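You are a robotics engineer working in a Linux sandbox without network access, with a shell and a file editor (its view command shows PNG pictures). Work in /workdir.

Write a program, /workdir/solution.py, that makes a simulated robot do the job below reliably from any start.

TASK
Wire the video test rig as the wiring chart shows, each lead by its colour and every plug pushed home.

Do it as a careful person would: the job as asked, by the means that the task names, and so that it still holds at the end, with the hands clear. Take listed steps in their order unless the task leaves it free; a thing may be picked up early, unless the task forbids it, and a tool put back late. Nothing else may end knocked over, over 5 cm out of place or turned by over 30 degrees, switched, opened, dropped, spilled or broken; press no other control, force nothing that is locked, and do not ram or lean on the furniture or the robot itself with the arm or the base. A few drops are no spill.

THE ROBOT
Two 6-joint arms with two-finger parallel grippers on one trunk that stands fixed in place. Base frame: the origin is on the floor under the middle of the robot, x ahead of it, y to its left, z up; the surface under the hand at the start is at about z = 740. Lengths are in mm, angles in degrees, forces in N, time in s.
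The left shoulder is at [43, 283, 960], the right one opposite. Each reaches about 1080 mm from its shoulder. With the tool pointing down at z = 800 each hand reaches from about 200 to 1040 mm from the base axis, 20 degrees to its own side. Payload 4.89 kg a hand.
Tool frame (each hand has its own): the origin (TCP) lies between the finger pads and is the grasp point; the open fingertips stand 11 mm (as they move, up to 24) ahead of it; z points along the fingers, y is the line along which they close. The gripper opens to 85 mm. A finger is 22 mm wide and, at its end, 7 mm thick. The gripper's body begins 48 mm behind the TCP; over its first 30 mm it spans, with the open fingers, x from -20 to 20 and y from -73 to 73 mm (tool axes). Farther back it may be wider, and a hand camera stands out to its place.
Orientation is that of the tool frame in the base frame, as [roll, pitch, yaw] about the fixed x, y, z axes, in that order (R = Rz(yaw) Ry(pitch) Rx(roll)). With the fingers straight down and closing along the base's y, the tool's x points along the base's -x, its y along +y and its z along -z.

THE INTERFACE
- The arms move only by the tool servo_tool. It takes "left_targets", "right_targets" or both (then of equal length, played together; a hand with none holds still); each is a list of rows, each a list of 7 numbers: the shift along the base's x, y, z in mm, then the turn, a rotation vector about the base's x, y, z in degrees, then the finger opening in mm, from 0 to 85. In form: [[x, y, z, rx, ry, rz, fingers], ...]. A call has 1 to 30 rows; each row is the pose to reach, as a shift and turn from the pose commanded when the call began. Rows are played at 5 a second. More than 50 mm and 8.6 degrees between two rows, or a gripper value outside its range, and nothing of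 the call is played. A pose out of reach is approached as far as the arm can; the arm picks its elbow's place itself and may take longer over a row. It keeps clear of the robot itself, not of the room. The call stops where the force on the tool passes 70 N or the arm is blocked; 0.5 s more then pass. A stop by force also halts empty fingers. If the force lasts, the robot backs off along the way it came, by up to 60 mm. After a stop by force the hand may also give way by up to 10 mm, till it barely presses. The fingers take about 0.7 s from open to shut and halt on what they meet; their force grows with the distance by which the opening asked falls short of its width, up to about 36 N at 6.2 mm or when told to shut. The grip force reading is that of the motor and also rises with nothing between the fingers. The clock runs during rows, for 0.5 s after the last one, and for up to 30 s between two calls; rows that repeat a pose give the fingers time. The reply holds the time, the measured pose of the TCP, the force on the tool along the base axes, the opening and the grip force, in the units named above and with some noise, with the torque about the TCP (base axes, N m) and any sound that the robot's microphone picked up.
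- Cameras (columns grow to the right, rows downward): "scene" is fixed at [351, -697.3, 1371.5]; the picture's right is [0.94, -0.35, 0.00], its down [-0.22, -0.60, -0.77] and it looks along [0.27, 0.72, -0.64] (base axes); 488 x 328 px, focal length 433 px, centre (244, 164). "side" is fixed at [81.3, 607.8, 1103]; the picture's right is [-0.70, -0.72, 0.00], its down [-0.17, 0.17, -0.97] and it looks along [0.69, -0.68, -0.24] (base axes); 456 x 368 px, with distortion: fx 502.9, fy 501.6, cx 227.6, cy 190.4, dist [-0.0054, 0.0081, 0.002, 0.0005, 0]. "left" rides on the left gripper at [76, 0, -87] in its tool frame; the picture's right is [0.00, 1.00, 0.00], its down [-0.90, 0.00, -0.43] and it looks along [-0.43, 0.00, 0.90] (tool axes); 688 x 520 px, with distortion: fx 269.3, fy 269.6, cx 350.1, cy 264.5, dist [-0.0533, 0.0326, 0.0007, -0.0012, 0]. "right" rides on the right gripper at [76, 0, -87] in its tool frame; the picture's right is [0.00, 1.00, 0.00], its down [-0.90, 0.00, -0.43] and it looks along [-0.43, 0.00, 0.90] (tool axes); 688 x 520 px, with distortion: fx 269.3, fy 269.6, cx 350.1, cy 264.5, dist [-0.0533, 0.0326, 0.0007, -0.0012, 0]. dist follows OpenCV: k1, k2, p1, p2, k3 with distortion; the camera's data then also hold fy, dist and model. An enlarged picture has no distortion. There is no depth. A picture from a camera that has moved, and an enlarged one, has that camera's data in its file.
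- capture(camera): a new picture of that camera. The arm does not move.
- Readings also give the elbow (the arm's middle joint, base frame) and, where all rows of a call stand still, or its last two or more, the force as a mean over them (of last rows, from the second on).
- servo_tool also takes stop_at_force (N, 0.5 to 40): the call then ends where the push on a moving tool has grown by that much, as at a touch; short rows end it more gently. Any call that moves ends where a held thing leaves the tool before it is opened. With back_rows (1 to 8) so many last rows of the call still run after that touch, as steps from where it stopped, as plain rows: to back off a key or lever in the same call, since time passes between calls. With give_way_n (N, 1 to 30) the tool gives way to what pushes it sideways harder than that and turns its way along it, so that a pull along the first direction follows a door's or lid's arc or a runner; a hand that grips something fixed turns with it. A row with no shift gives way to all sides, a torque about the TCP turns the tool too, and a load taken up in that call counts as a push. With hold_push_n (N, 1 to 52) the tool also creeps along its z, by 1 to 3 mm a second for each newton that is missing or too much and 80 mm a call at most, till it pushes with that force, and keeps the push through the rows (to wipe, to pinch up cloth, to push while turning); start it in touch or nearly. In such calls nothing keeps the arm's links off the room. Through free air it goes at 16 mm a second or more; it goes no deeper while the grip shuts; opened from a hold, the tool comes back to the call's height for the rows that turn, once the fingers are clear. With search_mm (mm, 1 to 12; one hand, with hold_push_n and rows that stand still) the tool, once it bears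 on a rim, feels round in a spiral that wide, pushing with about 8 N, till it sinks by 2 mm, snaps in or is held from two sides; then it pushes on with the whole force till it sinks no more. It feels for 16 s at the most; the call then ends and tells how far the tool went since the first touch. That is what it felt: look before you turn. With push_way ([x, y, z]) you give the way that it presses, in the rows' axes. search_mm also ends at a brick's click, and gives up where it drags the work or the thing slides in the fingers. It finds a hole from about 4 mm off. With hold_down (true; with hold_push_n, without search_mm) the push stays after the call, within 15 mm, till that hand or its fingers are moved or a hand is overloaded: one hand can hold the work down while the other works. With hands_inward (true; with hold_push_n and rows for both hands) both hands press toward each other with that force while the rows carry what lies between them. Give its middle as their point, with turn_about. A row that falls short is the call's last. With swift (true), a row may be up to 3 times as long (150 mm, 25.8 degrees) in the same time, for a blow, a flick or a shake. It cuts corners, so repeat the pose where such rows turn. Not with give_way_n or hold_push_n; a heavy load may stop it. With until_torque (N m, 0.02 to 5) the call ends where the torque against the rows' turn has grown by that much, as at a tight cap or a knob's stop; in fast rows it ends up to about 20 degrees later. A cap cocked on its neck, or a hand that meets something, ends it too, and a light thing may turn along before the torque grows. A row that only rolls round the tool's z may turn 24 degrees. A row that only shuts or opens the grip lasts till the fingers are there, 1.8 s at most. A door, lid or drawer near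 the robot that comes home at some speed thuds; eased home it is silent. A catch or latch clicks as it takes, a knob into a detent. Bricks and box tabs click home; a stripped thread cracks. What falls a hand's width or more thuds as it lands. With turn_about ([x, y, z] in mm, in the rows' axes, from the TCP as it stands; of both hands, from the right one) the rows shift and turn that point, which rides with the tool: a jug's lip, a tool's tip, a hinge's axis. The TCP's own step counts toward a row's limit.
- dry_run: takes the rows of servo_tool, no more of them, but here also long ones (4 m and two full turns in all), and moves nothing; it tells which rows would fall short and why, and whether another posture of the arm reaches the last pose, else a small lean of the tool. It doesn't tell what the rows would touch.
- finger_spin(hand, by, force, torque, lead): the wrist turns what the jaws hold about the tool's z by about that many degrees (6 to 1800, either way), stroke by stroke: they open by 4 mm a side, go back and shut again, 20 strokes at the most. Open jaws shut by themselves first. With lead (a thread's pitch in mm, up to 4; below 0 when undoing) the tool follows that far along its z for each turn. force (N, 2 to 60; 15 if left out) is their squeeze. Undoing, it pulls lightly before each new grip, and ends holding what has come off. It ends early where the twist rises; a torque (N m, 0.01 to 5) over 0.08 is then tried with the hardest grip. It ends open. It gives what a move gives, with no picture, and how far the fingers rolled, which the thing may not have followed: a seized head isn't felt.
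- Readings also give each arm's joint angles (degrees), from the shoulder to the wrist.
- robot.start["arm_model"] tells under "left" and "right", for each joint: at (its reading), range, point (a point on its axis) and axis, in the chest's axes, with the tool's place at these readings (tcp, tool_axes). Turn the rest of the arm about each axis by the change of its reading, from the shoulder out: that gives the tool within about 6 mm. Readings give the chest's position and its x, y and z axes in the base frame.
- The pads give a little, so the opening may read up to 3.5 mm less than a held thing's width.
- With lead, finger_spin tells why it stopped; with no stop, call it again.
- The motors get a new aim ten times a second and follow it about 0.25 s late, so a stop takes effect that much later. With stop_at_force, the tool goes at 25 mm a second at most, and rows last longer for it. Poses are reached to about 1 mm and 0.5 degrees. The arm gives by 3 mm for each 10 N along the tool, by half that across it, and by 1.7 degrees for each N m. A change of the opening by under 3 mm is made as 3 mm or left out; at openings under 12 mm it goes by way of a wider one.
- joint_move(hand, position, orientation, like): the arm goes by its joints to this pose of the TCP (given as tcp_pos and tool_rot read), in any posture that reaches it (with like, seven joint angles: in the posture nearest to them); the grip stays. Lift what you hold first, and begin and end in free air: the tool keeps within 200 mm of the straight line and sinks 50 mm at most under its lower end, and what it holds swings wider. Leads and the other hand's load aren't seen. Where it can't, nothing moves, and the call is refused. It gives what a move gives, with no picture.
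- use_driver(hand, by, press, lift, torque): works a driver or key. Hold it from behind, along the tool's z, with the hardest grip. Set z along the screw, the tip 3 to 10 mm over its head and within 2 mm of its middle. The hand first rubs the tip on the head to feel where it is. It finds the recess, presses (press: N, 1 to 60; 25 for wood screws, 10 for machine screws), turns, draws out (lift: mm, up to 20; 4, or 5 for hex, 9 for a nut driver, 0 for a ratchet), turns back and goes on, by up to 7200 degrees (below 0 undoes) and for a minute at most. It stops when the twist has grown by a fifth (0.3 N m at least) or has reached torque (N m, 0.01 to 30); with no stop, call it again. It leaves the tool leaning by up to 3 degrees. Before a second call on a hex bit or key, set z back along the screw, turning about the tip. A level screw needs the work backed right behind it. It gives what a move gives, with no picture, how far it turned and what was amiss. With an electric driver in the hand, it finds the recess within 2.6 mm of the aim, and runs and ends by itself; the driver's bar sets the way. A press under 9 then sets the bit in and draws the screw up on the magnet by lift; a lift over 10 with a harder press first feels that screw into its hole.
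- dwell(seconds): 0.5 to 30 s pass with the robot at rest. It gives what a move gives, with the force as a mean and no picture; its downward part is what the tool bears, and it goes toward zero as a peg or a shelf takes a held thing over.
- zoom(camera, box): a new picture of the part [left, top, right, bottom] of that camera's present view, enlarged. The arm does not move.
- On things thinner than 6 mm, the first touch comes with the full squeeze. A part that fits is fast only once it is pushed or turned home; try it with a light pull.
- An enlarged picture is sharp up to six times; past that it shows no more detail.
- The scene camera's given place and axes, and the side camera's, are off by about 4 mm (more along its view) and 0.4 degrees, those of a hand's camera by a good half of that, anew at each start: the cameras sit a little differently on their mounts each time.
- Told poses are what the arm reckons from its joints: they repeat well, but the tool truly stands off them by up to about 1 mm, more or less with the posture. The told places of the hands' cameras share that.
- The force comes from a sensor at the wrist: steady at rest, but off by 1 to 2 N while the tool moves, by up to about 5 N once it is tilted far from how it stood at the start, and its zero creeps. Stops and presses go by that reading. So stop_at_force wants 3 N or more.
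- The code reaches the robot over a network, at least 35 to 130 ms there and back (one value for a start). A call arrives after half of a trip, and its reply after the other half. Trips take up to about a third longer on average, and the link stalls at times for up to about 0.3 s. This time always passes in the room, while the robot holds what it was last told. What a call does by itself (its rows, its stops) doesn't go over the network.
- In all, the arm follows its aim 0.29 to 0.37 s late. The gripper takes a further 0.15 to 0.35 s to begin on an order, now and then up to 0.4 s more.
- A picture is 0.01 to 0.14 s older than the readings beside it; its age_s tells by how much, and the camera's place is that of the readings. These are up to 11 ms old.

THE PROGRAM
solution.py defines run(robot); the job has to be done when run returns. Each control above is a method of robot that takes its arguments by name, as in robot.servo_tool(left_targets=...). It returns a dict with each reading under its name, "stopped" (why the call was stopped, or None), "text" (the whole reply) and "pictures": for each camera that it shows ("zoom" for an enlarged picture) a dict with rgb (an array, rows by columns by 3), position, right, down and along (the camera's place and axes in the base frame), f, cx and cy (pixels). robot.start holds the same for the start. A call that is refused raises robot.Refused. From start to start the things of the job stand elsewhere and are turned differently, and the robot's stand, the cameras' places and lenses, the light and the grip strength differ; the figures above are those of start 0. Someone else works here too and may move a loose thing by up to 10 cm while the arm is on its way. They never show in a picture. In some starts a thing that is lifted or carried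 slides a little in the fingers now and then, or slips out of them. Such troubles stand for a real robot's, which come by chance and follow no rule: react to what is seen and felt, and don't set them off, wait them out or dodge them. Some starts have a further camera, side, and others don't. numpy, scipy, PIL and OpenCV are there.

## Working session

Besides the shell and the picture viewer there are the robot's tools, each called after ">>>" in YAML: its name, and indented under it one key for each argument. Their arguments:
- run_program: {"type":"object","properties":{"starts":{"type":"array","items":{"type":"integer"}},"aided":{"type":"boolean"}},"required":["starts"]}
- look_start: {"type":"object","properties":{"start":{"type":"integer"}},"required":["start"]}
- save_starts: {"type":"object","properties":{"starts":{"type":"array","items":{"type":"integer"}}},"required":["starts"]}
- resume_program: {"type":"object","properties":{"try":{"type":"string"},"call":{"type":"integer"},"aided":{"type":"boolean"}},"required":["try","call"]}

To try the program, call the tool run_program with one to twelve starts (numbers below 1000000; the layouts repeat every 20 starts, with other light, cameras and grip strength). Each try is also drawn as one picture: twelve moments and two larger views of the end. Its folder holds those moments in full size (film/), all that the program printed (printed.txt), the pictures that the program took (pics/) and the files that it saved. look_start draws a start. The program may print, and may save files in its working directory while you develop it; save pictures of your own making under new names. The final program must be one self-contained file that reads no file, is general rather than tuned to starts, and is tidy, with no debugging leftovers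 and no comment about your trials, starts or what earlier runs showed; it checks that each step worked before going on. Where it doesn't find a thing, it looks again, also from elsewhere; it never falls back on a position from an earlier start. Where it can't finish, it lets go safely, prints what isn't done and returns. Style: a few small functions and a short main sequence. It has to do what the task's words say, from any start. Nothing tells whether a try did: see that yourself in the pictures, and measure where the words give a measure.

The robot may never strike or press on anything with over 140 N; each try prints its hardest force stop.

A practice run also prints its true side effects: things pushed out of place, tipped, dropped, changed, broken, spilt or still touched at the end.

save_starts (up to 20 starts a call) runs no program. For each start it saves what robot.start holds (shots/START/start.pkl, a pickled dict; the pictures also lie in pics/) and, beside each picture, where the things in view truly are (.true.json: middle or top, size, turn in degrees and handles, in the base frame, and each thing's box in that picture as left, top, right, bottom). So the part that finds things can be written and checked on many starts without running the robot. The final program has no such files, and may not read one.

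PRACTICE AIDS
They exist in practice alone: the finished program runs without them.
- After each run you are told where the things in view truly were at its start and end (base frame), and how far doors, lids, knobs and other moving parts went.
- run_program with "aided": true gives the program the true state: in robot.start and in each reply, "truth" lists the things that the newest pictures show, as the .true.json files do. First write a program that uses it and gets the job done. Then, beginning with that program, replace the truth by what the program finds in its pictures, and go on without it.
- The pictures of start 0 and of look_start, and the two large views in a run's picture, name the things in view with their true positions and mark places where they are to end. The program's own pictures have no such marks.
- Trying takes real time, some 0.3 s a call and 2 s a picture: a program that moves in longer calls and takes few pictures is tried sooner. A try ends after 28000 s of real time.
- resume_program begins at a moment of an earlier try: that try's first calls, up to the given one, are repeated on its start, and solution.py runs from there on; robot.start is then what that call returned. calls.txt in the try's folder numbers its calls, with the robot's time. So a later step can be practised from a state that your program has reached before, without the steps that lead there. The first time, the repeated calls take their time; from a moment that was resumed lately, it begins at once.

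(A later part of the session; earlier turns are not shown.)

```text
  505    insert l tip [15.2  0.  -1. ] F[-25.    3.3   3.5] g12.8  heard: snap
  510 wire white
  510 take
  516 pick white left
  516    #286 plug white c0.57 d[-0.6 -0.9 -0. ] a[-0.9 -0.  -0. ] at [-164.6  312.4    6.5]
  516    plan [-20.9   0. ] [ 0. 14.] clear 77.3 cords 20.5 | [-20.9   0. ] [ 0. 14.] clear 77.3 cords 20.5 |
  525    set_down l [-165.1  291.6   26.1] F[-0.9 -1.2  2.1] g21.9 STOP stopped in row 24 (left hand): the force on the to
  526 pick white right
  526    #291 plug white c0.56 d[-0.5  0.2  0. ] a[-0.2  0.  -0. ] at [-163.9 -178.5    6.5]
  526    plan [-20.9   0. ] [ 0. 14.] clear 68.2 cords 5.0 | [-20.9   0. ] [ 0. 14.] clear 68.2 cords 5.0 |
  535    set_down r [-163.8 -157.5   25.4] F[-0.3  0.8 -0.2] g21.9 STOP stopped in row 23 (right hand): the force on the t
  537 draw_out
  541 plug_in
  548 insert left white 0
  550    #302 held white c0.36 d[ 1.3  0.1 -2.7] a[-0.1  0.   0.9]
  550    #303 ring c0.55 d[ 0.3  0.2 -0.4] at [  0.9 298.   39.6]
  558    insert l tip [ 8.9  0.8 -0.2] F[-8.4  0.4  1.4] g12.8 
  561    insert l tip [14.8  0.5 -0.6] F[-27.8   2.5   4.6] g12.8  heard: snap
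  569 insert right white 0
  571    #314 held white c0.29 d[ 1.2 -0.1 -3.2] a[-0.1 -0.   0.2]
  571    #315 ring c0.51 d[ 0.3  0.1 -0. ] at [  0.4 182.8  40. ]
  579    insert r tip [ 9.4 -0.  -1.1] F[-5.8 -0.7 -3. ] g12.8 
  583    insert r tip [15.9  0.1 -1.1] F[-19.8  -3.9  -0.3] g12.8  heard: snap
not done: []
  590 END

start 23: the program ran to its end; ended at 582 s after 335 calls; force stops 0; side effects: none; picture: runs/014_start23/film.png
truly, at the start (base frame, mm): video lead middle [692.0, 198.0, 753.0]; jack plug middle [692.0, 430.0, 756.0], turned -59.0 degrees; jack plug middle [692.0, -34.0, 756.0], turned -20.0 degrees; audio lead middle [661.0, 52.0, 753.0]; jack plug middle [661.0, 284.0, 756.0], turned -62.0 degrees; jack plug middle [661.0, -180.0, 756.0], turned -53.0 degrees; video lead middle [630.0, 186.0, 753.0]; jack plug middle [630.0, 418.0, 756.0], turned -62.0 degrees; jack plug middle [630.0, -46.0, 756.0], turned -53.0 degrees; video lead middle [599.0, 66.0, 753.0]; jack plug middle [599.0, 298.0, 756.0], turned -63.0 degrees; jack plug middle [599.0, -166.0, 756.0], turned -32.0 degrees; audio lead middle [568.0, 204.0, 753.0]; jack plug middle [568.0, 436.0, 756.0], turned -40.0 degrees; jack plug middle [568.0, -28.0, 756.0], turned -24.0 degrees; video lead middle [537.0, 54.0, 753.0]
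truly, at the end (base frame, mm): video lead middle [602.0, 111.0, 771.0]; jack plug middle [720.0, 192.0, 792.0], turned 66.0 degrees; jack plug middle [721.0, 28.0, 792.0], turned 168.0 degrees; audio lead middle [600.0, 342.0, 771.0]; jack plug middle [721.0, 391.0, 792.0], turned 71.0 degrees; jack plug middle [721.0, 288.0, 792.0], turned -93.0 degrees; video lead middle [600.0, -102.0, 770.0]; jack plug middle [721.0, -48.0, 792.0], turned -89.0 degrees; jack plug middle [721.0, -160.0, 792.0], turned -138.0 degrees; video lead middle [613.0, 125.0, 780.0]; jack plug middle [721.0, 256.0, 792.0], turned 49.0 degrees; jack plug middle [721.0, -4.0, 792.0], turned 109.0 degrees; audio lead middle [599.0, 381.0, 772.0]; jack plug middle [721.0, 435.0, 792.0], turned 105.0 degrees; jack plug middle [721.0, 320.0, 792.0], turned -88.0 degrees; video lead middle [599.0, 130.0, 773.0]
an [-20.9   0. ] [ 0. 14.] clear 14.8 cords 99.0 | [-20.9   0. ] [ 0. 14.] clear 14.8 cords 99.0 |
  451    set_down r [-103.7 -176.3   26.2] F[1.2 0.1 2.2] g22.1 STOP stopped in row 24 (right hand): the force on the t
  453 draw_out
  457 plug_in
  464 insert right purple 0
  466    #252 held purple c0.48 d[ 0.2  0.1 -2.1] a[-0.1 -0.   0.3]
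  466    #253 ring c0.56 d[ 0.6  1.1 -0.8] at [   2.1 -296.9   39.2]
  474    insert r tip [ 6.7 -0.2  0.9] F[0.4 0.  0.2] g12.9 STOP stopped in row 14 (right hand): the force on the t
  477    insert r tip [13.  -0.2  0.9] F[ 0.6 -0.5  0.9] g12.9 STOP stopped in row 15 (right hand): the force on the t heard: snap
  485 insert left purple -16
  486    #264 held purple c0.42 d[-0.4 -0.1 -1.8] a[-0.2 -0.   0.1]
  486    #265 ring c0.60 d[ 0.  -0.2  0. ] at [   0.7 -185.7   40. ]
  494    insert l tip [ 7.9  0.  -0. ] F[-7.5 -1.   1.3] g12.9 
  498    insert l tip [13.6 -0.5 -0.4] F[-3.4 -1.   2. ] g12.9 STOP stopped in row 15 (left hand): the force on the to heard: snap
  502 wire white
  502 take
  508 pick white left
  508    #277 plug white c0.57 d[-1.  -0.3  0. ] a[-0.6  0.  -0. ] at [-165.2  312.     6.5]
  508    plan [-20.9  -0. ] [ 0. 14.] clear 76.0 cords 20.5 | [-20.9  -0. ] [ 0. 14.] clear 76.0 cords 20.5 |
  517    set_down l [-164.9  290.9   25.9] F[0.8 0.8 0.6] g22.1 STOP stopped in row 23 (left hand): the force on the to
  519 pick white right
  519    #282 plug white c0.55 d[-0.3  1.2  0. ] a[ 0. -0.  0.] at [-165.8 -178.7    6.5]
  519    plan [-20.9   0. ] [ 0. 14.] clear 69.2 cords 5.0 | [-20.9   0. ] [ 0. 14.] clear 69.2 cords 5.0 |
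  527    set_down r [-165.2 -157.9   26.2] F[ 1.3 -0.1  0.9] g22.1 STOP stopped in row 23 (right hand): the force on the t
  529 draw_out
  533 plug_in
  540 insert left white 0
  542    #293 held white c0.40 d[ 0.2  0.1 -1.9] a[ 0.1 -0.  -0.2]
  542    #294 ring c0.53 d[-0.2 -0.6 -0.2] at [  0.8 297.4  39.8]
  550    insert l tip [7.9 0.  0.2] F[-0.3  1.1  0.1] g12.9 STOP stopped in row 16 (left hand): the force on the to
  554    insert l tip [13.7  0.  -0. ] F[-1.8  1.2  0.9] g12.9 STOP stopped in row 15 (left hand): the force on the to heard: snap
  561 insert right white 16
  562    #305 held white c0.42 d[ 0.2 -0.  -2.3] a[ 0.2 -0.   0.2]
  562    #306 ring c0.47 d[-0.3  0.8  0.4] at [  0.1 183.3  40.4]
  570    insert r tip [ 8.6  0.1 -0.1] F[-5.8 -2.3  0. ] g12.9 
  574    insert r tip [14.7  0.6 -0.3] F[-25.6  -8.4   2.1] g12.9  heard: snap
not done: []
  582 END

start 24: the program ran to its end; ended at 585 s after 331 calls; force stops 0; side effects: none; picture: runs/014_start24/film.png
truly, at the start (base frame, mm): video lead middle [787.0, 141.0, 753.0]; jack plug middle [785.0, 373.0, 756.0], turned -67.0 degrees; jack plug middle [788.0, -91.0, 756.0], turned -14.0 degrees; audio lead middle [756.0, -5.0, 753.0]; jack plug middle [755.0, 227.0, 756.0], turned -69.0 degrees; jack plug middle [758.0, -237.0, 756.0], turned -47.0 degrees; video lead middle [725.0, 129.0, 753.0]; jack plug middle [723.0, 361.0, 756.0], turned -69.0 degrees; jack plug middle [726.0, -103.0, 756.0], turned -47.0 degrees; video lead middle [694.0, 8.0, 753.0]; jack plug middle [693.0, 240.0, 756.0], turned -66.0 degrees; jack plug middle [696.0, -224.0, 756.0], turned -25.0 degrees; audio lead middle [663.0, 146.0, 753.0]; jack plug middle [661.0, 378.0, 756.0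], turned -39.0 degrees; jack plug middle [664.0, -86.0, 756.0], turned -18.0 degrees; video lead middle [632.0, -4.0, 753.0]
truly, at the end (base frame, mm): video lead middle [696.0, 53.0, 772.0]; jack plug middle [815.0, 135.0, 792.0], turned -89.0 degrees; jack plug middle [816.0, -29.0, 792.0], turned -90.0 degrees; audio lead middle [694.0, 283.0, 771.0]; jack plug middle [814.0, 334.0, 792.0], turned 83.0 degrees; jack plug middle [815.0, 230.0, 792.0], turned -90.0 degrees; video lead middle [697.0, -159.0, 770.0]; jack plug middle [817.0, -105.0, 792.0], turned -89.0 degrees; jack plug middle [817.0, -217.0, 792.0], turned 119.0 degrees; video lead middle [711.0, 67.0, 811.0]; jack plug middle [815.0, 199.0, 792.0], turned 83.0 degrees; jack plug middle [816.0, -61.0, 792.0], turned 146.0 degrees; audio lead middle [693.0, 324.0, 772.0]; jack plug middle [814.0, 378.0, 792.0], turned 114.0 degrees; jack plug middle [815.0, 263.0, 792.0], turned -88.0 degrees; video lead middle [694.0, 73.0, 774.0]
ords 5.0 |
  441    set_down l [-101.8  272.4   25.8] F[-0.2 -0.5  0.8] g22.0 STOP stopped in row 23 (left hand): the force on the to
  442 pick purple right
  442    #235 plug purple c0.57 d[-0.4 -0.  -0. ] a[ 0.1  0.  -0. ] at [-101.1 -196.6    6.5]
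  442    plan [-20.9   0. ] [ 0. 14.] clear 12.2 cords 99.0 | [-20.9   0. ] [ 0. 14.] clear 12.2 cords 99.0 |
  451    set_down r [-100.7 -175.8   25.6] F[0.1 0.5 1.4] g22.0 STOP stopped in row 23 (right hand): the force on the t
  453 draw_out
  457 plug_in
  465 insert right purple 0
  467    #246 held purple c0.38 d[ 0.7 -0.  -2.7] a[-0.5 -0.   0.5]
  467    #247 ring c0.47 d[ 0.5 -0.2 -0.1] at [   0.2 -297.2   39.9]
  475    insert r tip [ 9.1 -0.2 -0.7] F[-5.6 -1.8  0.6] g12.8 
  478    insert r tip [16.  -0.2 -1. ] F[-23.5  -4.2   4.4] g12.8  heard: snap
  486 insert left purple -16
  488    #258 held purple c0.29 d[ 1.7  0.2 -3.4] a[-0.  -0.  -0.1]
  488    #259 ring c0.56 d[0.4 0.5 0.1] at [   0.3 -185.5   40.1]
  496    insert l tip [ 9.5 -0.1 -1.2] F[-4.2  0.7 -2.5] g12.8 
  499    insert l tip [16.2  0.  -1.2] F[-19.    5.8  -1.1] g12.8  heard: snap
  503 wire white
  503 take
  511 pick white left
  511    #271 plug white c0.57 d[-1.6 -0.5  0. ] a[-0.3 -0.  -0. ] at [-163.4  311.4    6.5]
  511    plan [-20.9   0. ] [ 0. 14.] clear 73.5 cords 20.5 | [-20.9   0. ] [ 0. 14.] clear 73.5 cords 20.5 |
  519    set_down l [-163.4  290.8   25.9] F[-0.2 -0.2  1.2] g22.0 STOP stopped in row 24 (left hand): the force on the to
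  521 pick white right
  521    #276 plug white c0.55 d[-0.4  0.5 -0. ] a[ 0.1  0.  -0. ] at [-163.6 -178.6    6.5]
  521    plan [-20.9   0. ] [ 0. 14.] clear 68.3 cords 5.0 | [-20.9   0. ] [ 0. 14.] clear 68.3 cords 5.0 |
  530    set_down r [-163.2 -158.4   25.8] F[0.  0.7 1.5] g22.0 STOP stopped in row 24 (right hand): the force on the t
  532 draw_out
  536 plug_in
  544 insert left white 0
  545    #287 held white c0.32 d[ 1.3  0.1 -2.9] a[ 0.2 -0.   0.4]
  545    #288 ring c0.50 d[ 0.   0.7 -0. ] at [ -0.  297.7  40. ]
  553    insert l tip [ 9.8  0.4 -0.6] F[-4.   0.  -3.6] g12.8 
  557    insert l tip [16.5  0.3 -1. ] F[-21.    0.7   0.5] g12.8  heard: snap
  564 insert right white 24
  566    #299 held white c0.48 d[ 0.9  0.1 -2.9] a[-0.2 -0.   0.1]
  566    #300 ring c0.50 d[0.9 0.3 0.3] at [  0.7 182.8  40.3]
  574    insert r tip [ 9.5  0.6 -0.5] F[-4.8  0.2 -0.7] g12.8 
  578    insert r tip [15.8  0.8 -0.6] F[-23.2  -7.6   1.6] g12.8  heard: snap
not done: []
  584 END

start 25: the program ran to its end; ended at 597 s after 325 calls; force stops 0; side effects: none; picture: runs/014_start25/film.png
truly, at the start (base frame, mm): video lead middle [692.0, 148.0, 753.0]; jack plug middle [692.0, 380.0, 756.0], turned -59.0 degrees; jack plug middle [692.0, -84.0, 756.0], turned -20.0 degrees; audio lead middle [661.0, 2.0, 753.0]; jack plug middle [661.0, 234.0, 756.0], turned -62.0 degrees; jack plug middle [661.0, -230.0, 756.0], turned -53.0 degrees; video lead middle [630.0, 136.0, 753.0]; jack plug middle [630.0, 368.0, 756.0], turned -62.0 degrees; jack plug middle [630.0, -96.0, 756.0], turned -53.0 degrees; video lead middle [599.0, 16.0, 753.0]; jack plug middle [599.0, 248.0, 756.0], turned -63.0 degrees; jack plug middle [599.0, -216.0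, 756.0], turned -32.0 degrees; audio lead middle [568.0, 154.0, 753.0]; jack plug middle [568.0, 386.0, 756.0], turned -40.0 degrees; jack plug middle [568.0, -78.0, 756.0], turned -24.0 degrees; video lead middle [537.0, 4.0, 753.0]
truly, at the end (base frame, mm): video lead middle [602.0, 61.0, 771.0]; jack plug middle [721.0, 142.0, 792.0], turned 71.0 degrees; jack plug middle [721.0, -22.0, 792.0], turned 105.0 degrees; audio lead middle [600.0, 292.0, 771.0]; jack plug middle [721.0, 341.0, 792.0], turned 85.0 degrees; jack plug middle [721.0, 238.0, 792.0], turned 132.0 degrees; video lead middle [600.0, -152.0, 770.0]; jack plug middle [721.0, -98.0, 792.0], turned -89.0 degrees; jack plug middle [721.0, -210.0, 792.0], turned 114.0 degrees; video lead middle [613.0, 75.0, 780.0]; jack plug middle [721.0, 206.0, 792.0], turned 60.0 degrees; jack plug middle [721.0, -54.0, 792.0], turned -178.0 degrees; audio lead middle [600.0, 330.0, 772.0]; jack plug middle [721.0, 385.0, 792.0], turned 117.0 degrees; jack plug middle [721.0, 270.0, 792.0], turned 13.0 degrees; video lead middle [599.0, 80.0, 773.0]
 6.3 |
  449    set_down l [-101.7  273.9   26. ] F[-0.1  0.2  1.3] g22.1 STOP stopped in row 22 (left hand): the force on the to
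  451 pick purple right
  451    #235 plug purple c0.57 d[-0.9 -0.1 -0. ] a[-1.1  0.   0. ] at [-104.1 -197.6    6.5]
  451    plan [-20.9   0. ] [ 0. 14.] clear 14.3 cords 99.0 | [-20.9   0. ] [ 0. 14.] clear 14.3 cords 99.0 |
  460    set_down r [-103.5 -176.7   25.8] F[-1.2  0.5  1.5] g21.6 STOP stopped in row 24 (right hand): the force on the t
  462 draw_out
  466 plug_in
  473 insert right purple 0
  475    #246 held purple c0.45 d[-0.4 -0.2 -1.9] a[-0.4  0.   1.2]
  475    #247 ring c0.47 d[-0.1  0.1  0.6] at [  -1.7 -297.4   40.6]
  484    insert r tip [ 8.9  0.1 -0.6] F[-5.3  0.8 -1.5] g12.8 
  487    insert r tip [15.7 -0.1 -0.7] F[-23.   -2.1   2.6] g12.8  heard: snap
  496 insert left purple -8
  497    #258 held purple c0.37 d[-0.2  0.  -2.6] a[-0.1 -0.  -0.3]
  497    #259 ring c0.53 d[-0.3 -0.1 -0.3] at [  -0.4 -185.6   39.7]
  506    insert l tip [ 8.3  0.1 -0.3] F[-7.4  1.1 -0.7] g12.8 
  510    insert l tip [14.3 -0.3 -0.6] F[-27.4   4.7   3.3] g12.8  heard: snap
  514 wire white
  514 take
  521 pick white left
  521    #271 plug white c0.57 d[-0.4 -0.4 -0. ] a[-0.4  0.  -0. ] at [-163.5  312.6    6.5]
  521    plan [-20.9   0. ] [ 0. 14.] clear 73.7 cords 19.6 | [-20.9   0. ] [ 0. 14.] clear 73.7 cords 19.6 |
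  530    set_down l [-163.1  291.5   25.9] F[0.2 0.7 0.5] g21.6 STOP stopped in row 23 (left hand): the force on the to
  532 pick white right
  532    #276 plug white c0.51 d[-0.6 -0.6  0. ] a[-1.1  0.  -0. ] at [-166.1 -178.4    6.5]
  532    plan [-20.9   0. ] [ 0. 14.] clear 68.6 cords 4.0 | [-20.9   0. ] [ 0. 14.] clear 68.6 cords 4.0 |
  541    set_down r [-165.  -158.    25.9] F[-0.6  0.   1.9] g21.6 STOP stopped in row 24 (right hand): the force on the t
  543 draw_out
  547 plug_in
  554 insert left white 0
  556    #287 held white c0.39 d[ 0.4  0.  -2.6] a[ 0.1 -0.   0.2]
  556    #288 ring c0.50 d[0.1 0.1 0.2] at [ -0.3 297.6  40.2]
  564    insert l tip [ 9.7 -0.2 -0.8] F[-3.7 -0.5 -0.7] g12.8 
  568    insert l tip [16.6  0.  -1.1] F[-19.8  -1.6   3.8] g12.8  heard: snap
  576 insert right white 0
  578    #299 held white c0.45 d[ 0.1 -0.2 -2.5] a[-0.3  0.   0.3]
  578    #300 ring c0.49 d[ 1.  -0.3 -0.1] at [  0.6 182.7  39.9]
  586    insert r tip [ 8.8  0.2 -0.4] F[-7.7 -3.1 -1. ] g12.8 
  590    insert r tip [14.9  0.2 -0.3] F[-23.7  -7.   -0.3] g12.8  heard: snap
not done: []
  597 END

start 26: the program ran to its end; ended at 576 s after 327 calls; force stops 0; side effects: none; picture: runs/014_start26/film.png
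truly, at the start (base frame, mm): video lead middle [677.0, -7.0, 753.0]; jack plug middle [679.0, 225.0, 756.0], turned -68.0 degrees; jack plug middle [676.0, -239.0, 756.0], turned -14.0 degrees; audio lead middle [645.0, -152.0, 753.0]; jack plug middle [647.0, 79.0, 756.0], turned -70.0 degrees; jack plug middle [644.0, -385.0, 756.0], turned -48.0 degrees; video lead middle [615.0, -18.0, 753.0]; jack plug middle [617.0, 214.0, 756.0], turned -70.0 degrees; jack plug middle [614.0, -250.0, 756.0], turned -48.0 degrees; video lead middle [583.0, -138.0, 753.0]; jack plug middle [585.0, 94.0, 756.0], turned -67.0 degrees; jack plug middle [582.0, -370.0, 756.0], turned -25.0 degrees; audio lead middle [554.0, 0.0, 753.0]; jack plug middle [555.0, 232.0, 756.0], turned -40.0 degrees; jack plug middle [552.0, -232.0, 756.0], turned -19.0 degrees; video lead middle [521.0, -150.0, 753.0]
truly, at the end (base frame, mm): video lead middle [587.0, -94.0, 771.0]; jack plug middle [706.0, -13.0, 792.0], turned 79.0 degrees; jack plug middle [705.0, -177.0, 792.0], turned 95.0 degrees; audio lead middle [586.0, 137.0, 771.0]; jack plug middle [707.0, 186.0, 792.0], turned 75.0 degrees; jack plug middle [707.0, 83.0, 792.0], turned -140.0 degrees; video lead middle [584.0, -307.0, 770.0]; jack plug middle [704.0, -253.0, 792.0], turned 24.0 degrees; jack plug middle [704.0, -365.0, 792.0], turned 174.0 degrees; video lead middle [598.0, -79.0, 780.0]; jack plug middle [706.0, 51.0, 792.0], turned 76.0 degrees; jack plug middle [705.0, -209.0, 792.0], turned -109.0 degrees; audio lead middle [586.0, 176.0, 772.0]; jack plug middle [708.0, 230.0, 792.0], turned -117.0 degrees; jack plug middle [707.0, 115.0, 792.0], turned 35.0 degrees; video lead middle [584.0, -74.0, 773.0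]
 13.5 cords 99.0 | [-20.9   0. ] [ 0. 14.] clear 13.5 cords 99.0 |
  444    set_down r [-102.7 -176.3   25.8] F[ 0.8 -0.3  0.9] g22.1 STOP stopped in row 24 (right hand): the force on the t
  446 draw_out
  450 plug_in
  458 insert right purple 0
  459    #246 held purple c0.44 d[-0.6 -0.3 -2.4] a[-0.3 -0.   0.1]
  459    #247 ring c0.56 d[ 0.1 -0.2 -0.1] at [   0.  -296.7   39.9]
  467    insert r tip [ 8.3 -0.1 -0.2] F[-0.2  0.1  0.8] g12.7 STOP stopped in row 15 (right hand): the force on the t
  471    insert r tip [14.7 -0.2 -0.4] F[ 0.5  0.2 -0.3] g12.7 STOP stopped in row 15 (right hand): the force on the t heard: snap
  478 insert left purple 0
  480    #258 held purple c0.39 d[ 0.3  0.2 -2.4] a[ 0.   0.  -0.5]
  480    #259 ring c0.59 d[ 0.1 -0.3 -0.2] at [   0.4 -184.8   39.8]
  487    insert l tip [ 8.7  0.3 -0.2] F[-6.7  2.9  0.5] g12.7 
  491    insert l tip [14.7 -0.2 -0.4] F[-25.7   8.2   3.3] g12.7  heard: snap
  495 wire white
  495 take
  502 pick white left
  502    #271 plug white c0.55 d[-0.4 -1.   0. ] a[-0.9 -0.  -0. ] at [-164.6  312.6    6.5]
  502    plan [-20.9  -0. ] [ 0. 14.] clear 74.6 cords 19.6 | [-20.9  -0. ] [ 0. 14.] clear 74.6 cords 19.6 |
  511    set_down l [-163.9  291.6   26.1] F[0.7 0.4 0.9] g22.1 STOP stopped in row 24 (left hand): the force on the to
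  512 pick white right
  512    #276 plug white c0.49 d[ 0.4 -0.4  0. ] a[-1.1 -0.   0. ] at [-165.8 -177.9    6.5]
  512    plan [-20.9  -0. ] [ 0. 14.] clear 68.5 cords 4.0 | [-20.9  -0. ] [ 0. 14.] clear 68.5 cords 4.0 |
  521    set_down r [-165.6 -157.4   26.1] F[ 1.4 -0.4  1.2] g21.6 STOP stopped in row 24 (right hand): the force on the t
  523 draw_out
  526 plug_in
  533 insert left white 0
  535    #287 held white c0.36 d[ 1.1  0.1 -2.6] a[-0.1 -0.  -0.1]
  535    #288 ring c0.49 d[-0.5  1.4  0.6] at [ -1.  297.9  40.6]
  537    #290 held white c0.46 d[ 1.   0.1 -0.4] a[ 0.  -0.   0.6]
  537    #291 ring c0.51 d[0.3 0.2 0.1] at [ -0.6 298.2  40.7]
  544    insert l tip [10.2  0.6 -1.5] F[-3.9  1.6 -2.6] g12.7 
  548    insert l tip [17.   0.5 -1.7] F[-16.2   2.5   0.1] g12.7  heard: snap
  556 insert right white 0
  558    #302 held white c0.42 d[ 0.3 -0.1 -2.3] a[-0.1  0.   0.3]
  558    #303 ring c0.47 d[0.2 0.5 0.2] at [  0.1 183.   40.2]
  566    insert r tip [ 8.9  0.1 -0.4] F[-0.8 -0.3 -0.7] g12.7 STOP stopped in row 15 (right hand): the force on the t
  569    insert r tip [14.9  0.5 -0.7] F[-17.7  -2.9   1.8] g12.7  heard: snap
not done: []
  576 END

start 27: the program ran to its end; ended at 682 s after 392 calls; force stops 0; side effects: none; picture: runs/014_start27/film.png
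truly, at the start (base frame, mm): video lead middle [728.0, 193.0, 753.0]; jack plug middle [730.0, 425.0, 756.0], turned -68.0 degrees; jack plug middle [725.0, -39.0, 756.0], turned -15.0 degrees; audio lead middle [695.0, 48.0, 753.0]; jack plug middle [697.0, 279.0, 756.0], turned -70.0 degrees; jack plug middle [692.0, -185.0, 756.0], turned -48.0 degrees; video lead middle [665.0, 182.0, 753.0]; jack plug middle [668.0, 414.0, 756.0], turned -70.0 degrees; jack plug middle [663.0, -50.0, 756.0], turned -48.0 degrees; video lead middle [633.0, 62.0, 753.0]; jack plug middle [636.0, 294.0, 756.0], turned -67.0 degrees; jack plug middle [631.0, -170.0, 756.0], turned -26.0 degrees; audio lead middle [604.0, 200.0, 753.0]; jack plug middle [606.0, 432.0, 756.0], turned -40.0 degrees; jack plug middle [601.0, -32.0, 756.0], turned -19.0 degrees; video lead middle [571.0, 51.0, 753.0]
truly, at the end (base frame, mm): video lead middle [636.0, 108.0, 771.0]; jack plug middle [756.0, 187.0, 792.0], turned 38.0 degrees; jack plug middle [754.0, 23.0, 792.0], turned -91.0 degrees; audio lead middle [638.0, 338.0, 770.0]; jack plug middle [758.0, 386.0, 792.0], turned 73.0 degrees; jack plug middle [757.0, 282.0, 792.0], turned -90.0 degrees; video lead middle [629.0, -107.0, 770.0]; jack plug middle [748.0, -53.0, 791.0], turned -86.0 degrees; jack plug middle [752.0, -165.0, 792.0], turned 129.0 degrees; video lead middle [648.0, 121.0, 780.0]; jack plug middle [757.0, 250.0, 792.0], turned 38.0 degrees; jack plug middle [754.0, -9.0, 792.0], turned 141.0 degrees; audio lead middle [633.0, 374.0, 770.0]; jack plug middle [752.0, 430.0, 791.0], turned -19.0 degrees; jack plug middle [758.0, 315.0, 792.0], turned -89.0 degrees; video lead middle [634.0, 126.0, 774.0]
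nsert l tip [ 6.9 -0.2 -0.3] F[-0.7 -0.3  0.6] g12.9 STOP stopped in row 13 (left hand): the force on the to
  523   -> insert False
  527 take
  539 pick purple right
  539    #292 plug purple c0.25 d[-5.  -1.7 -0. ] a[-3.2  0.   0. ] at [  -6.9 -186.5    6.5]
  539   -> pick None
  539 take
  554 pick purple right
  554    #302 plug purple c0.21 d[-3.2  1.9  0. ] a[2.1 0.  0. ] at [  -6.6 -183.     6.5]
  554   -> pick None
  554 wire white
  554 take
  565 pick white left
  565    #308 plug white c0.57 d[-1.1 -0.4  0. ] a[-1.4  0.   0. ] at [-160.8  311.9    6.5]
  565    plan [-20.9   0. ] [ 0. 14.] clear 71.8 cords 17.6 | [-20.9   0. ] [ 0. 14.] clear 71.8 cords 17.6 |
  574    set_down l [-160.3  291.3   26. ] F[-0.5 -0.2  1. ] g22.1 STOP stopped in row 23 (left hand): the force on the to
  575 pick white right
  575    #313 plug white c0.55 d[-0.5 -0.3  0. ] a[-1.1 -0.  -0. ] at [-164.2 -177.     6.5]
  575    plan [-20.9  -0. ] [ 0. 14.] clear 67.9 cords 5.0 | [-20.9  -0. ] [ 0. 14.] clear 67.9 cords 5.0 |
  584    set_down r [-164.5 -156.3   25.5] F[0.8 0.  0.7] g22.1 STOP stopped in row 23 (right hand): the force on the t
  586 draw_out
  589 plug_in
  597 insert left white 0
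  599    #324 held white c0.28 d[ 1.6  0.1 -2.5] a[ 0.1  0.  -0.1]
  599    #325 ring c0.46 d[1.3 2.2 0.7] at [  0.6 298.7  40.7]
  601    #327 held white c0.40 d[ 3.7 -0.1 -2.2] a[-0.1  0.   4.6]
  601    #328 ring c0.48 d[0.6 0.2 0. ] at [  1.2 298.9  40.7]
  608    insert l tip [ 7.4  0.1 -2. ] F[-0.4 -0.2 -1.1] g12.9 STOP stopped in row 16 (left hand): the force on the to
  612    insert l tip [12.5  0.1 -2.9] F[-1.5  0.4 -0.2] g12.9 STOP stopped in row 16 (left hand): the force on the to
  612   -> insert False
  619 insert right white 24
  621    #339 held white c0.31 d[ 0.6 -0.1 -2.4] a[-0.2  0.   0.5]
  621    #340 ring c0.45 d[0.9 1.3 0.8] at [  1.  183.8  40.8]
  629    insert r tip [ 9.5  0.4 -1. ] F[-3.8  1.2 -0.8] g12.9 
  633    insert r tip [16.1  0.6 -1.1] F[-20.2  -5.3   0.4] g12.9  heard: snap
  637 take
  647 pick white left
  647    #353 plug white c0.20 d[-5.2  0.3 -0. ] a[ 0.2 -0.   0. ] at [ -7.1 298.4   6.5]
  647   -> pick None
  647 take
  661 pick white left
  661    #360 plug white c0.17 d[-4.1  0.4  0. ] a[ 0.1 -0.  -0. ] at [ -7.4 298.4   6.5]
  661   -> pick None
  661 take
  675 pick white left
  675    #367 plug white c0.17 d[-3.9  0.7 -0. ] a[ 0.7 -0.  -0. ] at [ -7.3 298.8   6.5]
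  675   -> pick None
not done: ['white', 'purple']
  682 END

start 28: the program ran to its end; ended at 591 s after 329 calls; force stops 0; side effects: none; picture: runs/014_start28/film.png
truly, at the start (base frame, mm): video lead middle [689.0, 192.0, 753.0]; jack plug middle [692.0, 424.0, 756.0], turned -69.0 degrees; jack plug middle [685.0, -40.0, 756.0], turned -15.0 degrees; audio lead middle [656.0, 46.0, 753.0]; jack plug middle [659.0, 278.0, 756.0], turned -70.0 degrees; jack plug middle [652.0, -186.0, 756.0], turned -48.0 degrees; video lead middle [627.0, 181.0, 753.0]; jack plug middle [630.0, 413.0, 756.0], turned -70.0 degrees; jack plug middle [623.0, -51.0, 756.0], turned -48.0 degrees; video lead middle [594.0, 61.0, 753.0]; jack plug middle [597.0, 293.0, 756.0], turned -68.0 degrees; jack plug middle [590.0, -171.0, 756.0], turned -26.0 degrees; audio lead middle [565.0, 200.0, 753.0]; jack plug middle [568.0, 431.0, 756.0], turned -40.0 degrees; jack plug middle [561.0, -32.0, 756.0], turned -19.0 degrees; video lead middle [532.0, 50.0, 753.0]
truly, at the end (base frame, mm): video lead middle [597.0, 106.0, 771.0]; jack plug middle [717.0, 185.0, 792.0], turned 54.0 degrees; jack plug middle [715.0, 22.0, 792.0], turned 95.0 degrees; audio lead middle [599.0, 337.0, 771.0]; jack plug middle [721.0, 384.0, 792.0], turned 32.0 degrees; jack plug middle [719.0, 281.0, 792.0], turned -93.0 degrees; video lead middle [593.0, -106.0, 770.0]; jack plug middle [714.0, -54.0, 792.0], turned -90.0 degrees; jack plug middle [712.0, -167.0, 792.0], turned 101.0 degrees; video lead middle [609.0, 120.0, 779.0]; jack plug middle [718.0, 249.0, 792.0], turned 8.0 degrees; jack plug middle [715.0, -10.0, 792.0], turned -145.0 degrees; audio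 lead middle [599.0, 376.0, 772.0]; jack plug middle [721.0, 428.0, 792.0], turned 106.0 degrees; jack plug middle [719.0, 313.0, 792.0], turned -88.0 degrees; video lead middle [595.0, 125.0, 773.0]
] F[-1.6  0.1  0.5] g22.1 STOP stopped in row 22 (left hand): the force on the to
  446 pick purple right
  446    #235 plug purple c0.57 d[-1.3 -0.3  0. ] a[-0.9 -0.  -0. ] at [-101.1 -197.2    6.5]
  446    plan [-20.9   0. ] [ 0. 14.] clear 11.5 cords 99.0 | [-20.9   0. ] [ 0. 14.] clear 11.5 cords 99.0 |
  455    set_down r [-101.6 -177.    25.7] F[-0.5 -0.3  0.7] g22.1 STOP stopped in row 24 (right hand): the force on the t
  457 draw_out
  461 plug_in
  469 insert right purple 0
  471    #246 held purple c0.45 d[-0.5  0.  -2. ] a[-0.3 -0.   0.1]
  471    #247 ring c0.52 d[-0.  -0.1  0.2] at [  -0.2 -297.4   40.2]
  479    insert r tip [ 9.1  0.1 -0.5] F[-7.   0.1  0.9] g12.9 
  483    insert r tip [15.5 -0.  -0.7] F[-24.4   0.    3.3] g12.9  heard: snap
  491 insert left purple -16
  493    #258 held purple c0.31 d[ 1.3  0.  -3. ] a[0.  0.  0.1]
  493    #259 ring c0.54 d[1.  0.5 0.2] at [   0.8 -185.3   40.2]
  501    insert l tip [ 9.5 -0.3 -0.8] F[-5.3  0.3 -1.9] g12.9 
  504    insert l tip [16.  -0.  -1.1] F[-21.4   3.5  -0.3] g12.9  heard: snap
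  509 wire white
  509 take
  516 pick white left
  516    #271 plug white c0.57 d[-0.5 -0.1  0. ] a[-1.4 -0.   0. ] at [-164.1  311.     6.5]
  516    plan [-20.9  -0. ] [ 0. 14.] clear 74.7 cords 20.5 | [-20.9  -0. ] [ 0. 14.] clear 74.7 cords 20.5 |
  524    set_down l [-164.6  289.9   25.8] F[-1.1 -0.8  0.4] g22.1 STOP stopped in row 23 (left hand): the force on the to
  526 pick white right
  526    #276 plug white c0.54 d[ 0.2 -0.7 -0. ] a[-1.8  0.  -0. ] at [-164.5 -179.2    6.5]
  526    plan [-20.9   0. ] [ 0. 14.] clear 66.8 cords 5.0 | [-20.9   0. ] [ 0. 14.] clear 66.8 cords 5.0 |
  535    set_down r [-163.5 -159.2   25.7] F[0.1 0.2 1.7] g22.1 STOP stopped in row 23 (right hand): the force on the t
  537 draw_out
  540 plug_in
  548 insert left white 0
  550    #287 held white c0.26 d[ 1.   0.  -2.6] a[0.1 0.  0.1]
  550    #288 ring c0.47 d[0.3 0.3 0.3] at [ -0.3 297.5  40.3]
  558    insert l tip [ 9.4  0.2 -0.7] F[-5.9  0.2 -1.6] g12.9 
  562    insert l tip [16.   0.4 -0.9] F[-22.7   0.8   3.2] g12.9  heard: snap
  570 insert right white 16
  572    #299 held white c0.46 d[-0.1  0.2 -1.8] a[-0.2 -0.   0.2]
  572    #300 ring c0.54 d[ 0.  -0.1  0.1] at [  0.3 182.7  40.1]
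  580    insert r tip [ 9.1  0.5 -0.2] F[ 0.  -0.4 -0.4] g12.9 STOP stopped in row 16 (right hand): the force on the t
  584    insert r tip [14.7  0.5 -0.5] F[-18.1  -5.4   1.2] g12.9  heard: snap
not done: []
  591 END

start 29: the program ran to its end; ended at 612 s after 371 calls; force stops 0; side effects: none; picture: runs/014_start29/film.png
truly, at the start (base frame, mm): video lead middle [679.0, 56.0, 753.0]; jack plug middle [683.0, 288.0, 756.0], turned -150.0 degrees; jack plug middle [676.0, -176.0, 756.0], turned 1.0 degrees; audio lead middle [646.0, -90.0, 753.0]; jack plug middle [649.0, 142.0, 756.0], turned -151.0 degrees; jack plug middle [642.0, -322.0, 756.0], turned -5.0 degrees; video lead middle [617.0, 45.0, 753.0]; jack plug middle [620.0, 277.0, 756.0], turned -150.0 degrees; jack plug middle [613.0, -187.0, 756.0], turned -3.0 degrees; video lead middle [584.0, -75.0, 753.0]; jack plug middle [588.0, 157.0, 756.0], turned -146.0 degrees; jack plug middle [581.0, -307.0, 756.0], turned -5.0 degrees; audio lead middle [555.0, 64.0, 753.0]; jack plug middle [559.0, 296.0, 756.0], turned -144.0 degrees; jack plug middle [552.0, -168.0, 756.0], turned -3.0 degrees; video lead middle [522.0, -86.0, 753.0]
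truly, at the end (base frame, mm): video lead middle [587.0, -30.0, 771.0]; jack plug middle [707.0, 49.0, 792.0], turned 54.0 degrees; jack plug middle [705.0, -115.0, 792.0], turned 117.0 degrees; audio lead middle [587.0, 199.0, 771.0]; jack plug middle [707.0, 248.0, 792.0], turned -29.0 degrees; jack plug middle [708.0, 145.0, 792.0], turned 118.0 degrees; video lead middle [583.0, -242.0, 770.0]; jack plug middle [704.0, -191.0, 792.0], turned -88.0 degrees; jack plug middle [702.0, -303.0, 792.0], turned 151.0 degrees; video lead middle [598.0, -17.0, 780.0]; jack plug middle [707.0, 113.0, 792.0], turned 5.0 degrees; jack plug middle [705.0, -147.0, 792.0], turned 139.0 degrees; audio lead middle [586.0, 236.0, 772.0]; jack plug middle [707.0, 292.0, 792.0], turned 94.0 degrees; jack plug middle [708.0, 177.0, 792.0], turned 39.0 degrees; video lead middle [585.0, -14.0, 773.0]
[-0.6 -0.6  0. ] a[-1.8  0.  -0. ] at [-165.2  312.4    6.5]
  506    plan [-20.9  -0. ] [ 0. 14.] clear 75.8 cords 21.5 | [-20.9  -0. ] [ 0. 14.] clear 75.8 cords 21.5 |
  514    set_down l [-165.7  291.5   26.2] F[0.  0.6 1. ] g22.0 STOP stopped in row 23 (left hand): the force on the to
  516 pick white right
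  516    #293 plug white c0.35 d[-5.9  0.1  0. ] a[-1.1 -0.   0. ] at [-165.2 -173.1    6.5]
  516   -> pick None
  519 take
  526 pick white left
  526    #300 plug white c0.56 d[-0.6 -0.5  0. ] a[-2.2  0.  -0. ] at [-165.2  312.4    6.5]
  526    plan [-20.9  -0. ] [ 0. 14.] clear 76.4 cords 21.5 | [-20.9  -0. ] [ 0. 14.] clear 76.4 cords 21.5 |
  535    set_down l [-166.   291.9   26.3] F[-0.1  0.   1.5] g22.0 STOP stopped in row 23 (left hand): the force on the to
  536 pick white right
  536    #305 plug white c0.49 d[-1.6  0.4  0. ] a[-1.3 -0.   0. ] at [-164.9 -177.3    6.5]
  536    plan [-20.9   0. ] [ 0. 14.] clear 68.3 cords 0.9 | [-20.9   0. ] [ 0. 14.] clear 68.3 cords 0.9 |
  545    set_down r [-165.4 -156.7   26.4] F[ 0.9 -0.4  0.2] g22.0 STOP stopped in row 23 (right hand): the force on the t
  547 draw_out
  550 plug_in
  557 insert left white 0
  559    #316 held white c0.44 d[ 0.4 -0.2 -2.3] a[-0.   0.   0.4]
  559    #317 ring c0.52 d[ 0.7 -0.5 -1.8] at [  0.7 296.5  38.2]
  564    insert l tip [-1.2  0.1  0.6] F[-0.3  0.9 -0.2] g12.7 STOP stopped in row 5 (left hand): the force on the too
  566    #324 held white c0.53 d[ 0.2 -0.1 -0. ] a[-0.2  0.   0.3]
  566    #325 ring c0.41 d[ 0.1 -0.   0.1] at [  0.8 296.4  38.3]
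  572    insert l tip [-0.4 -0.2  1. ] F[0.  0.6 0.1] g12.7 STOP stopped in row 5 (left hand): the force on the too
  574    #332 held white c0.50 d[-0.2  0.3 -0.1] a[ 0.   0.  -0.1]
  574    #333 ring c0.55 d[-0.9  0.2  0.1] at [ -0.  296.6  38.3]
  581    insert l tip [6.8 1.1 1.3] F[-1.   1.2 -2.6] g12.7 STOP stopped in row 14 (left hand): the force on the to
  585    insert l tip [12.8 -0.3  0.9] F[-0.7  0.9 -1.5] g12.7 STOP stopped in row 14 (left hand): the force on the to heard: snap
  592 insert right white 0
  594    #344 held white c0.30 d[ 1.2 -0.  -2. ] a[-0.2 -0.   0.1]
  594    #345 ring c0.49 d[ 0.3  1.1 -0.7] at [  0.1 183.1  39.3]
  602    insert r tip [7.5 0.2 0.7] F[-0.2 -1.5 -0.6] g12.7 STOP stopped in row 16 (right hand): the force on the t
  605    insert r tip [12.8  0.9 -0.1] F[-1.1 -2.6 -0.4] g12.7 STOP stopped in row 16 (right hand): the force on the t heard: snap
not done: []
  612 END

start 30: the program ran to its end; ended at 608 s after 345 calls; force stops 0; side effects: none; picture: runs/014_start30/film.png
truly, at the start (base frame, mm): video lead middle [703.0, 68.0, 753.0]; jack plug middle [542.0, 235.0, 756.0], turned -24.0 degrees; jack plug middle [863.0, -100.0, 756.0], turned 30.0 degrees; audio lead middle [781.0, -59.0, 753.0]; jack plug middle [620.0, 108.0, 756.0], turned -26.0 degrees; jack plug middle [942.0, -226.0, 756.0], turned -4.0 degrees; video lead middle [666.0, 16.0, 753.0]; jack plug middle [505.0, 183.0, 756.0], turned -26.0 degrees; jack plug middle [827.0, -151.0, 756.0], turned -4.0 degrees; video lead middle [727.0, -92.0, 753.0]; jack plug middle [566.0, 75.0, 756.0], turned -23.0 degrees; jack plug middle [888.0, -259.0, 756.0], turned 19.0 degrees; audio lead middle [609.0, -14.0, 753.0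]; jack plug middle [448.0, 153.0, 756.0], turned 5.0 degrees; jack plug middle [770.0, -181.0, 756.0], turned 25.0 degrees; video lead middle [690.0, -144.0, 753.0]
truly, at the end (base frame, mm): video lead middle [698.0, -58.0, 771.0]; jack plug middle [727.0, 83.0, 792.0], turned 101.0 degrees; jack plug middle [841.0, -36.0, 792.0], turned 150.0 degrees; audio lead middle [537.0, 107.0, 771.0]; jack plug middle [589.0, 227.0, 792.0], turned 98.0 degrees; jack plug middle [661.0, 152.0, 792.0], turned -119.0 degrees; video lead middle [844.0, -212.0, 770.0]; jack plug middle [894.0, -90.0, 792.0], turned -46.0 degrees; jack plug middle [971.0, -171.0, 792.0], turned -107.0 degrees; video lead middle [696.0, -40.0, 780.0]; jack plug middle [683.0, 129.0, 792.0], turned 92.0 degrees; jack plug middle [863.0, -59.0, 792.0], turned -121.0 degrees; audio lead middle [510.0, 135.0, 772.0]; jack plug middle [559.0, 258.0, 792.0], turned 171.0 degrees; jack plug middle [639.0, 175.0, 792.0], turned -42.0 degrees; video lead middle [683.0, -46.0, 773.0]
 0. 14.] clear 16.2 cords 99.0 | [-20.9   0. ] [ 0. 14.] clear 16.2 cords 99.0 |
  474    set_down r [-104.7 -175.6   25.4] F[-0.5  0.3  0.8] g22.0 STOP stopped in row 24 (right hand): the force on the t
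  476 draw_out
  480 plug_in
  488 insert right purple 0
  490    #261 held purple c0.45 d[-0.2  0.  -2.9] a[-0.2 -0.   0.2]
  490    #262 ring c0.49 d[-0.3 -0.1 -0.9] at [  -0.8 -297.1   39.1]
  498    insert r tip [ 7.  -0.2  0.3] F[0.2 0.  0.5] g12.9 STOP stopped in row 16 (right hand): the force on the t
  502    insert r tip [13.  -0.3  0.4] F[-1.8 -0.2 -0.4] g12.9 STOP stopped in row 16 (right hand): the force on the t heard: snap
  506    MOVE SHORT in plug_in {'right': array([ -3.4,  46.5, -30.1])}
  508 insert left purple -16
  510    #273 held purple c0.48 d[ 0.2 -0.2 -2. ] a[-0.2  0.   2.2]
  510    #274 ring c0.56 d[ 0.  -0.4 -0.6] at [   0.3 -185.4   39.4]
  518    insert l tip [ 6.7 -0.4  0.6] F[-1.3  0.1  0.1] g12.9 STOP stopped in row 16 (left hand): the force on the to
  522    insert l tip [12.2 -0.4  0.7] F[-17.  -10.9   1.8] g12.9  heard: snap
  527 wire white
  527 take
  534 pick white left
  534    #286 plug white c0.57 d[0.2 0.9 0. ] a[ 2.9 -0.   0. ] at [-161.8  313.7    6.5]
  534    plan [-20.9   0. ] [ 0. 14.] clear 72.3 cords 20.5 | [-20.9   0. ] [ 0. 14.] clear 72.3 cords 20.5 |
  542    set_down l [-162.1  293.    25.8] F[ 0.3 -0.9  0.4] g22.0 STOP stopped in row 23 (left hand): the force on the to
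  544 pick white right
  544    #291 plug white c0.52 d[-1.2  1.7  0. ] a[3.9 0.  0. ] at [-167.1 -178.1    6.5]
  544    plan [-20.9   0. ] [ 0. 14.] clear 69.7 cords 5.0 | [-20.9   0. ] [ 0. 14.] clear 69.7 cords 5.0 |
  553    set_down r [-166.1 -157.2   25.4] F[-0.4  0.   0.4] g22.0 STOP stopped in row 23 (right hand): the force on the t
  554 draw_out
  558 plug_in
  566 insert left white 0
  568    #302 held white c0.43 d[-0.9 -0.3 -1.4] a[ 0.  -0.   2.6]
  568    #303 ring c0.47 d[0.1 0.9 0.6] at [  0.2 297.9  40.6]
  576    insert l tip [ 9.   0.  -0.1] F[-3.3 -3.9 -0.7] g12.9 
  580    insert l tip [15.4  0.3 -0.4] F[-16.1 -15.7   3.2] g12.9  heard: snap
  588 insert right white 8
  590    #314 held white c0.40 d[ 0.   0.  -2.8] a[ 0.  -0.   0.1]
  590    #315 ring c0.48 d[1.  0.4 0.6] at [  1.  182.9  40.6]
  598    insert r tip [ 9.2 -0.  -0.9] F[-4.  -4.7 -1.2] g12.9 
  601    insert r tip [15.7  0.1 -1.1] F[-2.4 -1.2 -0.6] g12.9 STOP stopped in row 14 (right hand): the force on the t heard: snap
not done: []
  608 END

start 31: the program ran to its end; ended at 606 s after 337 calls; force stops 0; side effects: none; picture: runs/014_start31/film.png
truly, at the start (base frame, mm): video lead middle [696.0, 97.0, 753.0]; jack plug middle [693.0, 329.0, 756.0], turned -67.0 degrees; jack plug middle [697.0, -135.0, 756.0], turned -13.0 degrees; audio lead middle [666.0, -50.0, 753.0]; jack plug middle [664.0, 182.0, 756.0], turned -69.0 degrees; jack plug middle [668.0, -282.0, 756.0], turned -47.0 degrees; video lead middle [633.0, 84.0, 753.0]; jack plug middle [631.0, 316.0, 756.0], turned -69.0 degrees; jack plug middle [636.0, -148.0, 756.0], turned -47.0 degrees; video lead middle [604.0, -36.0, 753.0]; jack plug middle [602.0, 196.0, 756.0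], turned -66.0 degrees; jack plug middle [606.0, -268.0, 756.0], turned -25.0 degrees; audio lead middle [572.0, 102.0, 753.0]; jack plug middle [569.0, 334.0, 756.0], turned -39.0 degrees; jack plug middle [573.0, -130.0, 756.0], turned -18.0 degrees; video lead middle [542.0, -49.0, 753.0]
truly, at the end (base frame, mm): video lead middle [606.0, 9.0, 771.0]; jack plug middle [724.0, 91.0, 792.0], turned 81.0 degrees; jack plug middle [726.0, -73.0, 792.0], turned 102.0 degrees; audio lead middle [602.0, 239.0, 771.0]; jack plug middle [723.0, 290.0, 792.0], turned 81.0 degrees; jack plug middle [724.0, 187.0, 792.0], turned 117.0 degrees; video lead middle [606.0, -204.0, 770.0]; jack plug middle [726.0, -149.0, 792.0], turned -88.0 degrees; jack plug middle [727.0, -261.0, 792.0], turned 132.0 degrees; video lead middle [617.0, 23.0, 779.0]; jack plug middle [724.0, 155.0, 792.0], turned -12.0 degrees; jack plug middle [726.0, -105.0, 792.0], turned 125.0 degrees; audio lead middle [602.0, 278.0, 772.0]; jack plug middle [722.0, 334.0, 792.0], turned -124.0 degrees; jack plug middle [723.0, 219.0, 792.0], turned 17.0 degrees; video lead middle [603.0, 28.0, 773.0]
ick purple right
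  458    #244 plug purple c0.57 d[-1.  -0.1  0. ] a[ 0.3 -0.   0. ] at [-102.8 -196.     6.5]
  458    plan [-20.9  -0. ] [ 0. 14.] clear 15.1 cords 99.0 | [-20.9  -0. ] [ 0. 14.] clear 15.1 cords 99.0 |
  467    set_down r [-102.1 -175.2   25.9] F[-0.3  0.7  0.7] g22.1 STOP stopped in row 24 (right hand): the force on the t
  469 draw_out
  473 plug_in
  481 insert right purple 0
  482    #255 held purple c0.46 d[ 0.2 -0.2 -2.1] a[-0.1  0.   2.9]
  482    #256 ring c0.53 d[ 0.3  0.5 -0.2] at [  -0.1 -297.    39.8]
  491    insert r tip [ 8.7 -0.1 -0.3] F[-7.4  0.5  1.2] g12.7 
  494    insert r tip [14.9 -0.1 -0.7] F[-27.3  -0.8   4.7] g12.7  heard: snap
  503 insert left purple -8
  505    #267 held purple c0.37 d[ 1.2 -0.2 -2.6] a[-0.4 -0.  -0. ]
  505    #268 ring c0.52 d[ 0.1  1.1 -0. ] at [   0.6 -184.9   40. ]
  506    #270 held purple c0.46 d[ 0.8 -0.  -0.3] a[-0.1  0.   0.5]
  506    #271 ring c0.59 d[ 0.1  0.2 -0.1] at [   0.7 -184.7   39.9]
  515    insert l tip [ 8.8  0.1 -0.4] F[-5.8 -1.2 -2.5] g12.7 
  518    insert l tip [15.3 -0.2 -0.8] F[-23.9   3.8   2.8] g12.7  heard: snap
  523 wire white
  523 take
  530 pick white left
  530    #283 plug white c0.57 d[-0.9 -0.9 -0. ] a[-0.4  0.  -0. ] at [-161.5  312.     6.5]
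  530    plan [-20.9   0. ] [ 0. 14.] clear 73.7 cords 20.5 | [-20.9   0. ] [ 0. 14.] clear 73.7 cords 20.5 |
  538    set_down l [-161.4  290.9   25.8] F[-0.5 -0.1  0.7] g21.6 STOP stopped in row 23 (left hand): the force on the to
  540 pick white right
  540    #288 plug white c0.55 d[-0.2  0.4 -0. ] a[-0.2  0.  -0. ] at [-165.3 -177.3    6.5]
  540    plan [-20.9   0. ] [ 0. 14.] clear 69.3 cords 4.0 | [-20.9   0. ] [ 0. 14.] clear 69.3 cords 4.0 |
  549    set_down r [-164.7 -156.1   25.8] F[0.9 0.9 1.3] g21.6 STOP stopped in row 24 (right hand): the force on the t
  551 draw_out
  555 plug_in
  562 insert left white 0
  564    #299 held white c0.29 d[ 1.6  0.1 -2.4] a[-0.2 -0.   0.7]
  564    #300 ring c0.46 d[0.5 1.  0.6] at [  1.4 298.5  40.6]
  572    insert l tip [ 9.5  0.4 -0.9] F[-5.7  2.2 -1.2] g12.7 
  576    insert l tip [15.9  0.2 -1.1] F[-23.7   1.9   3.2] g12.7  heard: snap
  584 insert right white 0
  586    #311 held white c0.33 d[ 0.8 -0.3 -2.7] a[-0.2  0.   0.5]
  586    #312 ring c0.49 d[ 2.2 -0.6  0.5] at [  2.2 182.9  40.5]
  595    insert r tip [ 8.5  0.  -1.1] F[-4.2  0.  -0.5] g12.7 
  598    insert r tip [15.3 -0.1 -1.3] F[-24.   -5.3   1.5] g12.7  heard: snap
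not done: []
  606 END
```

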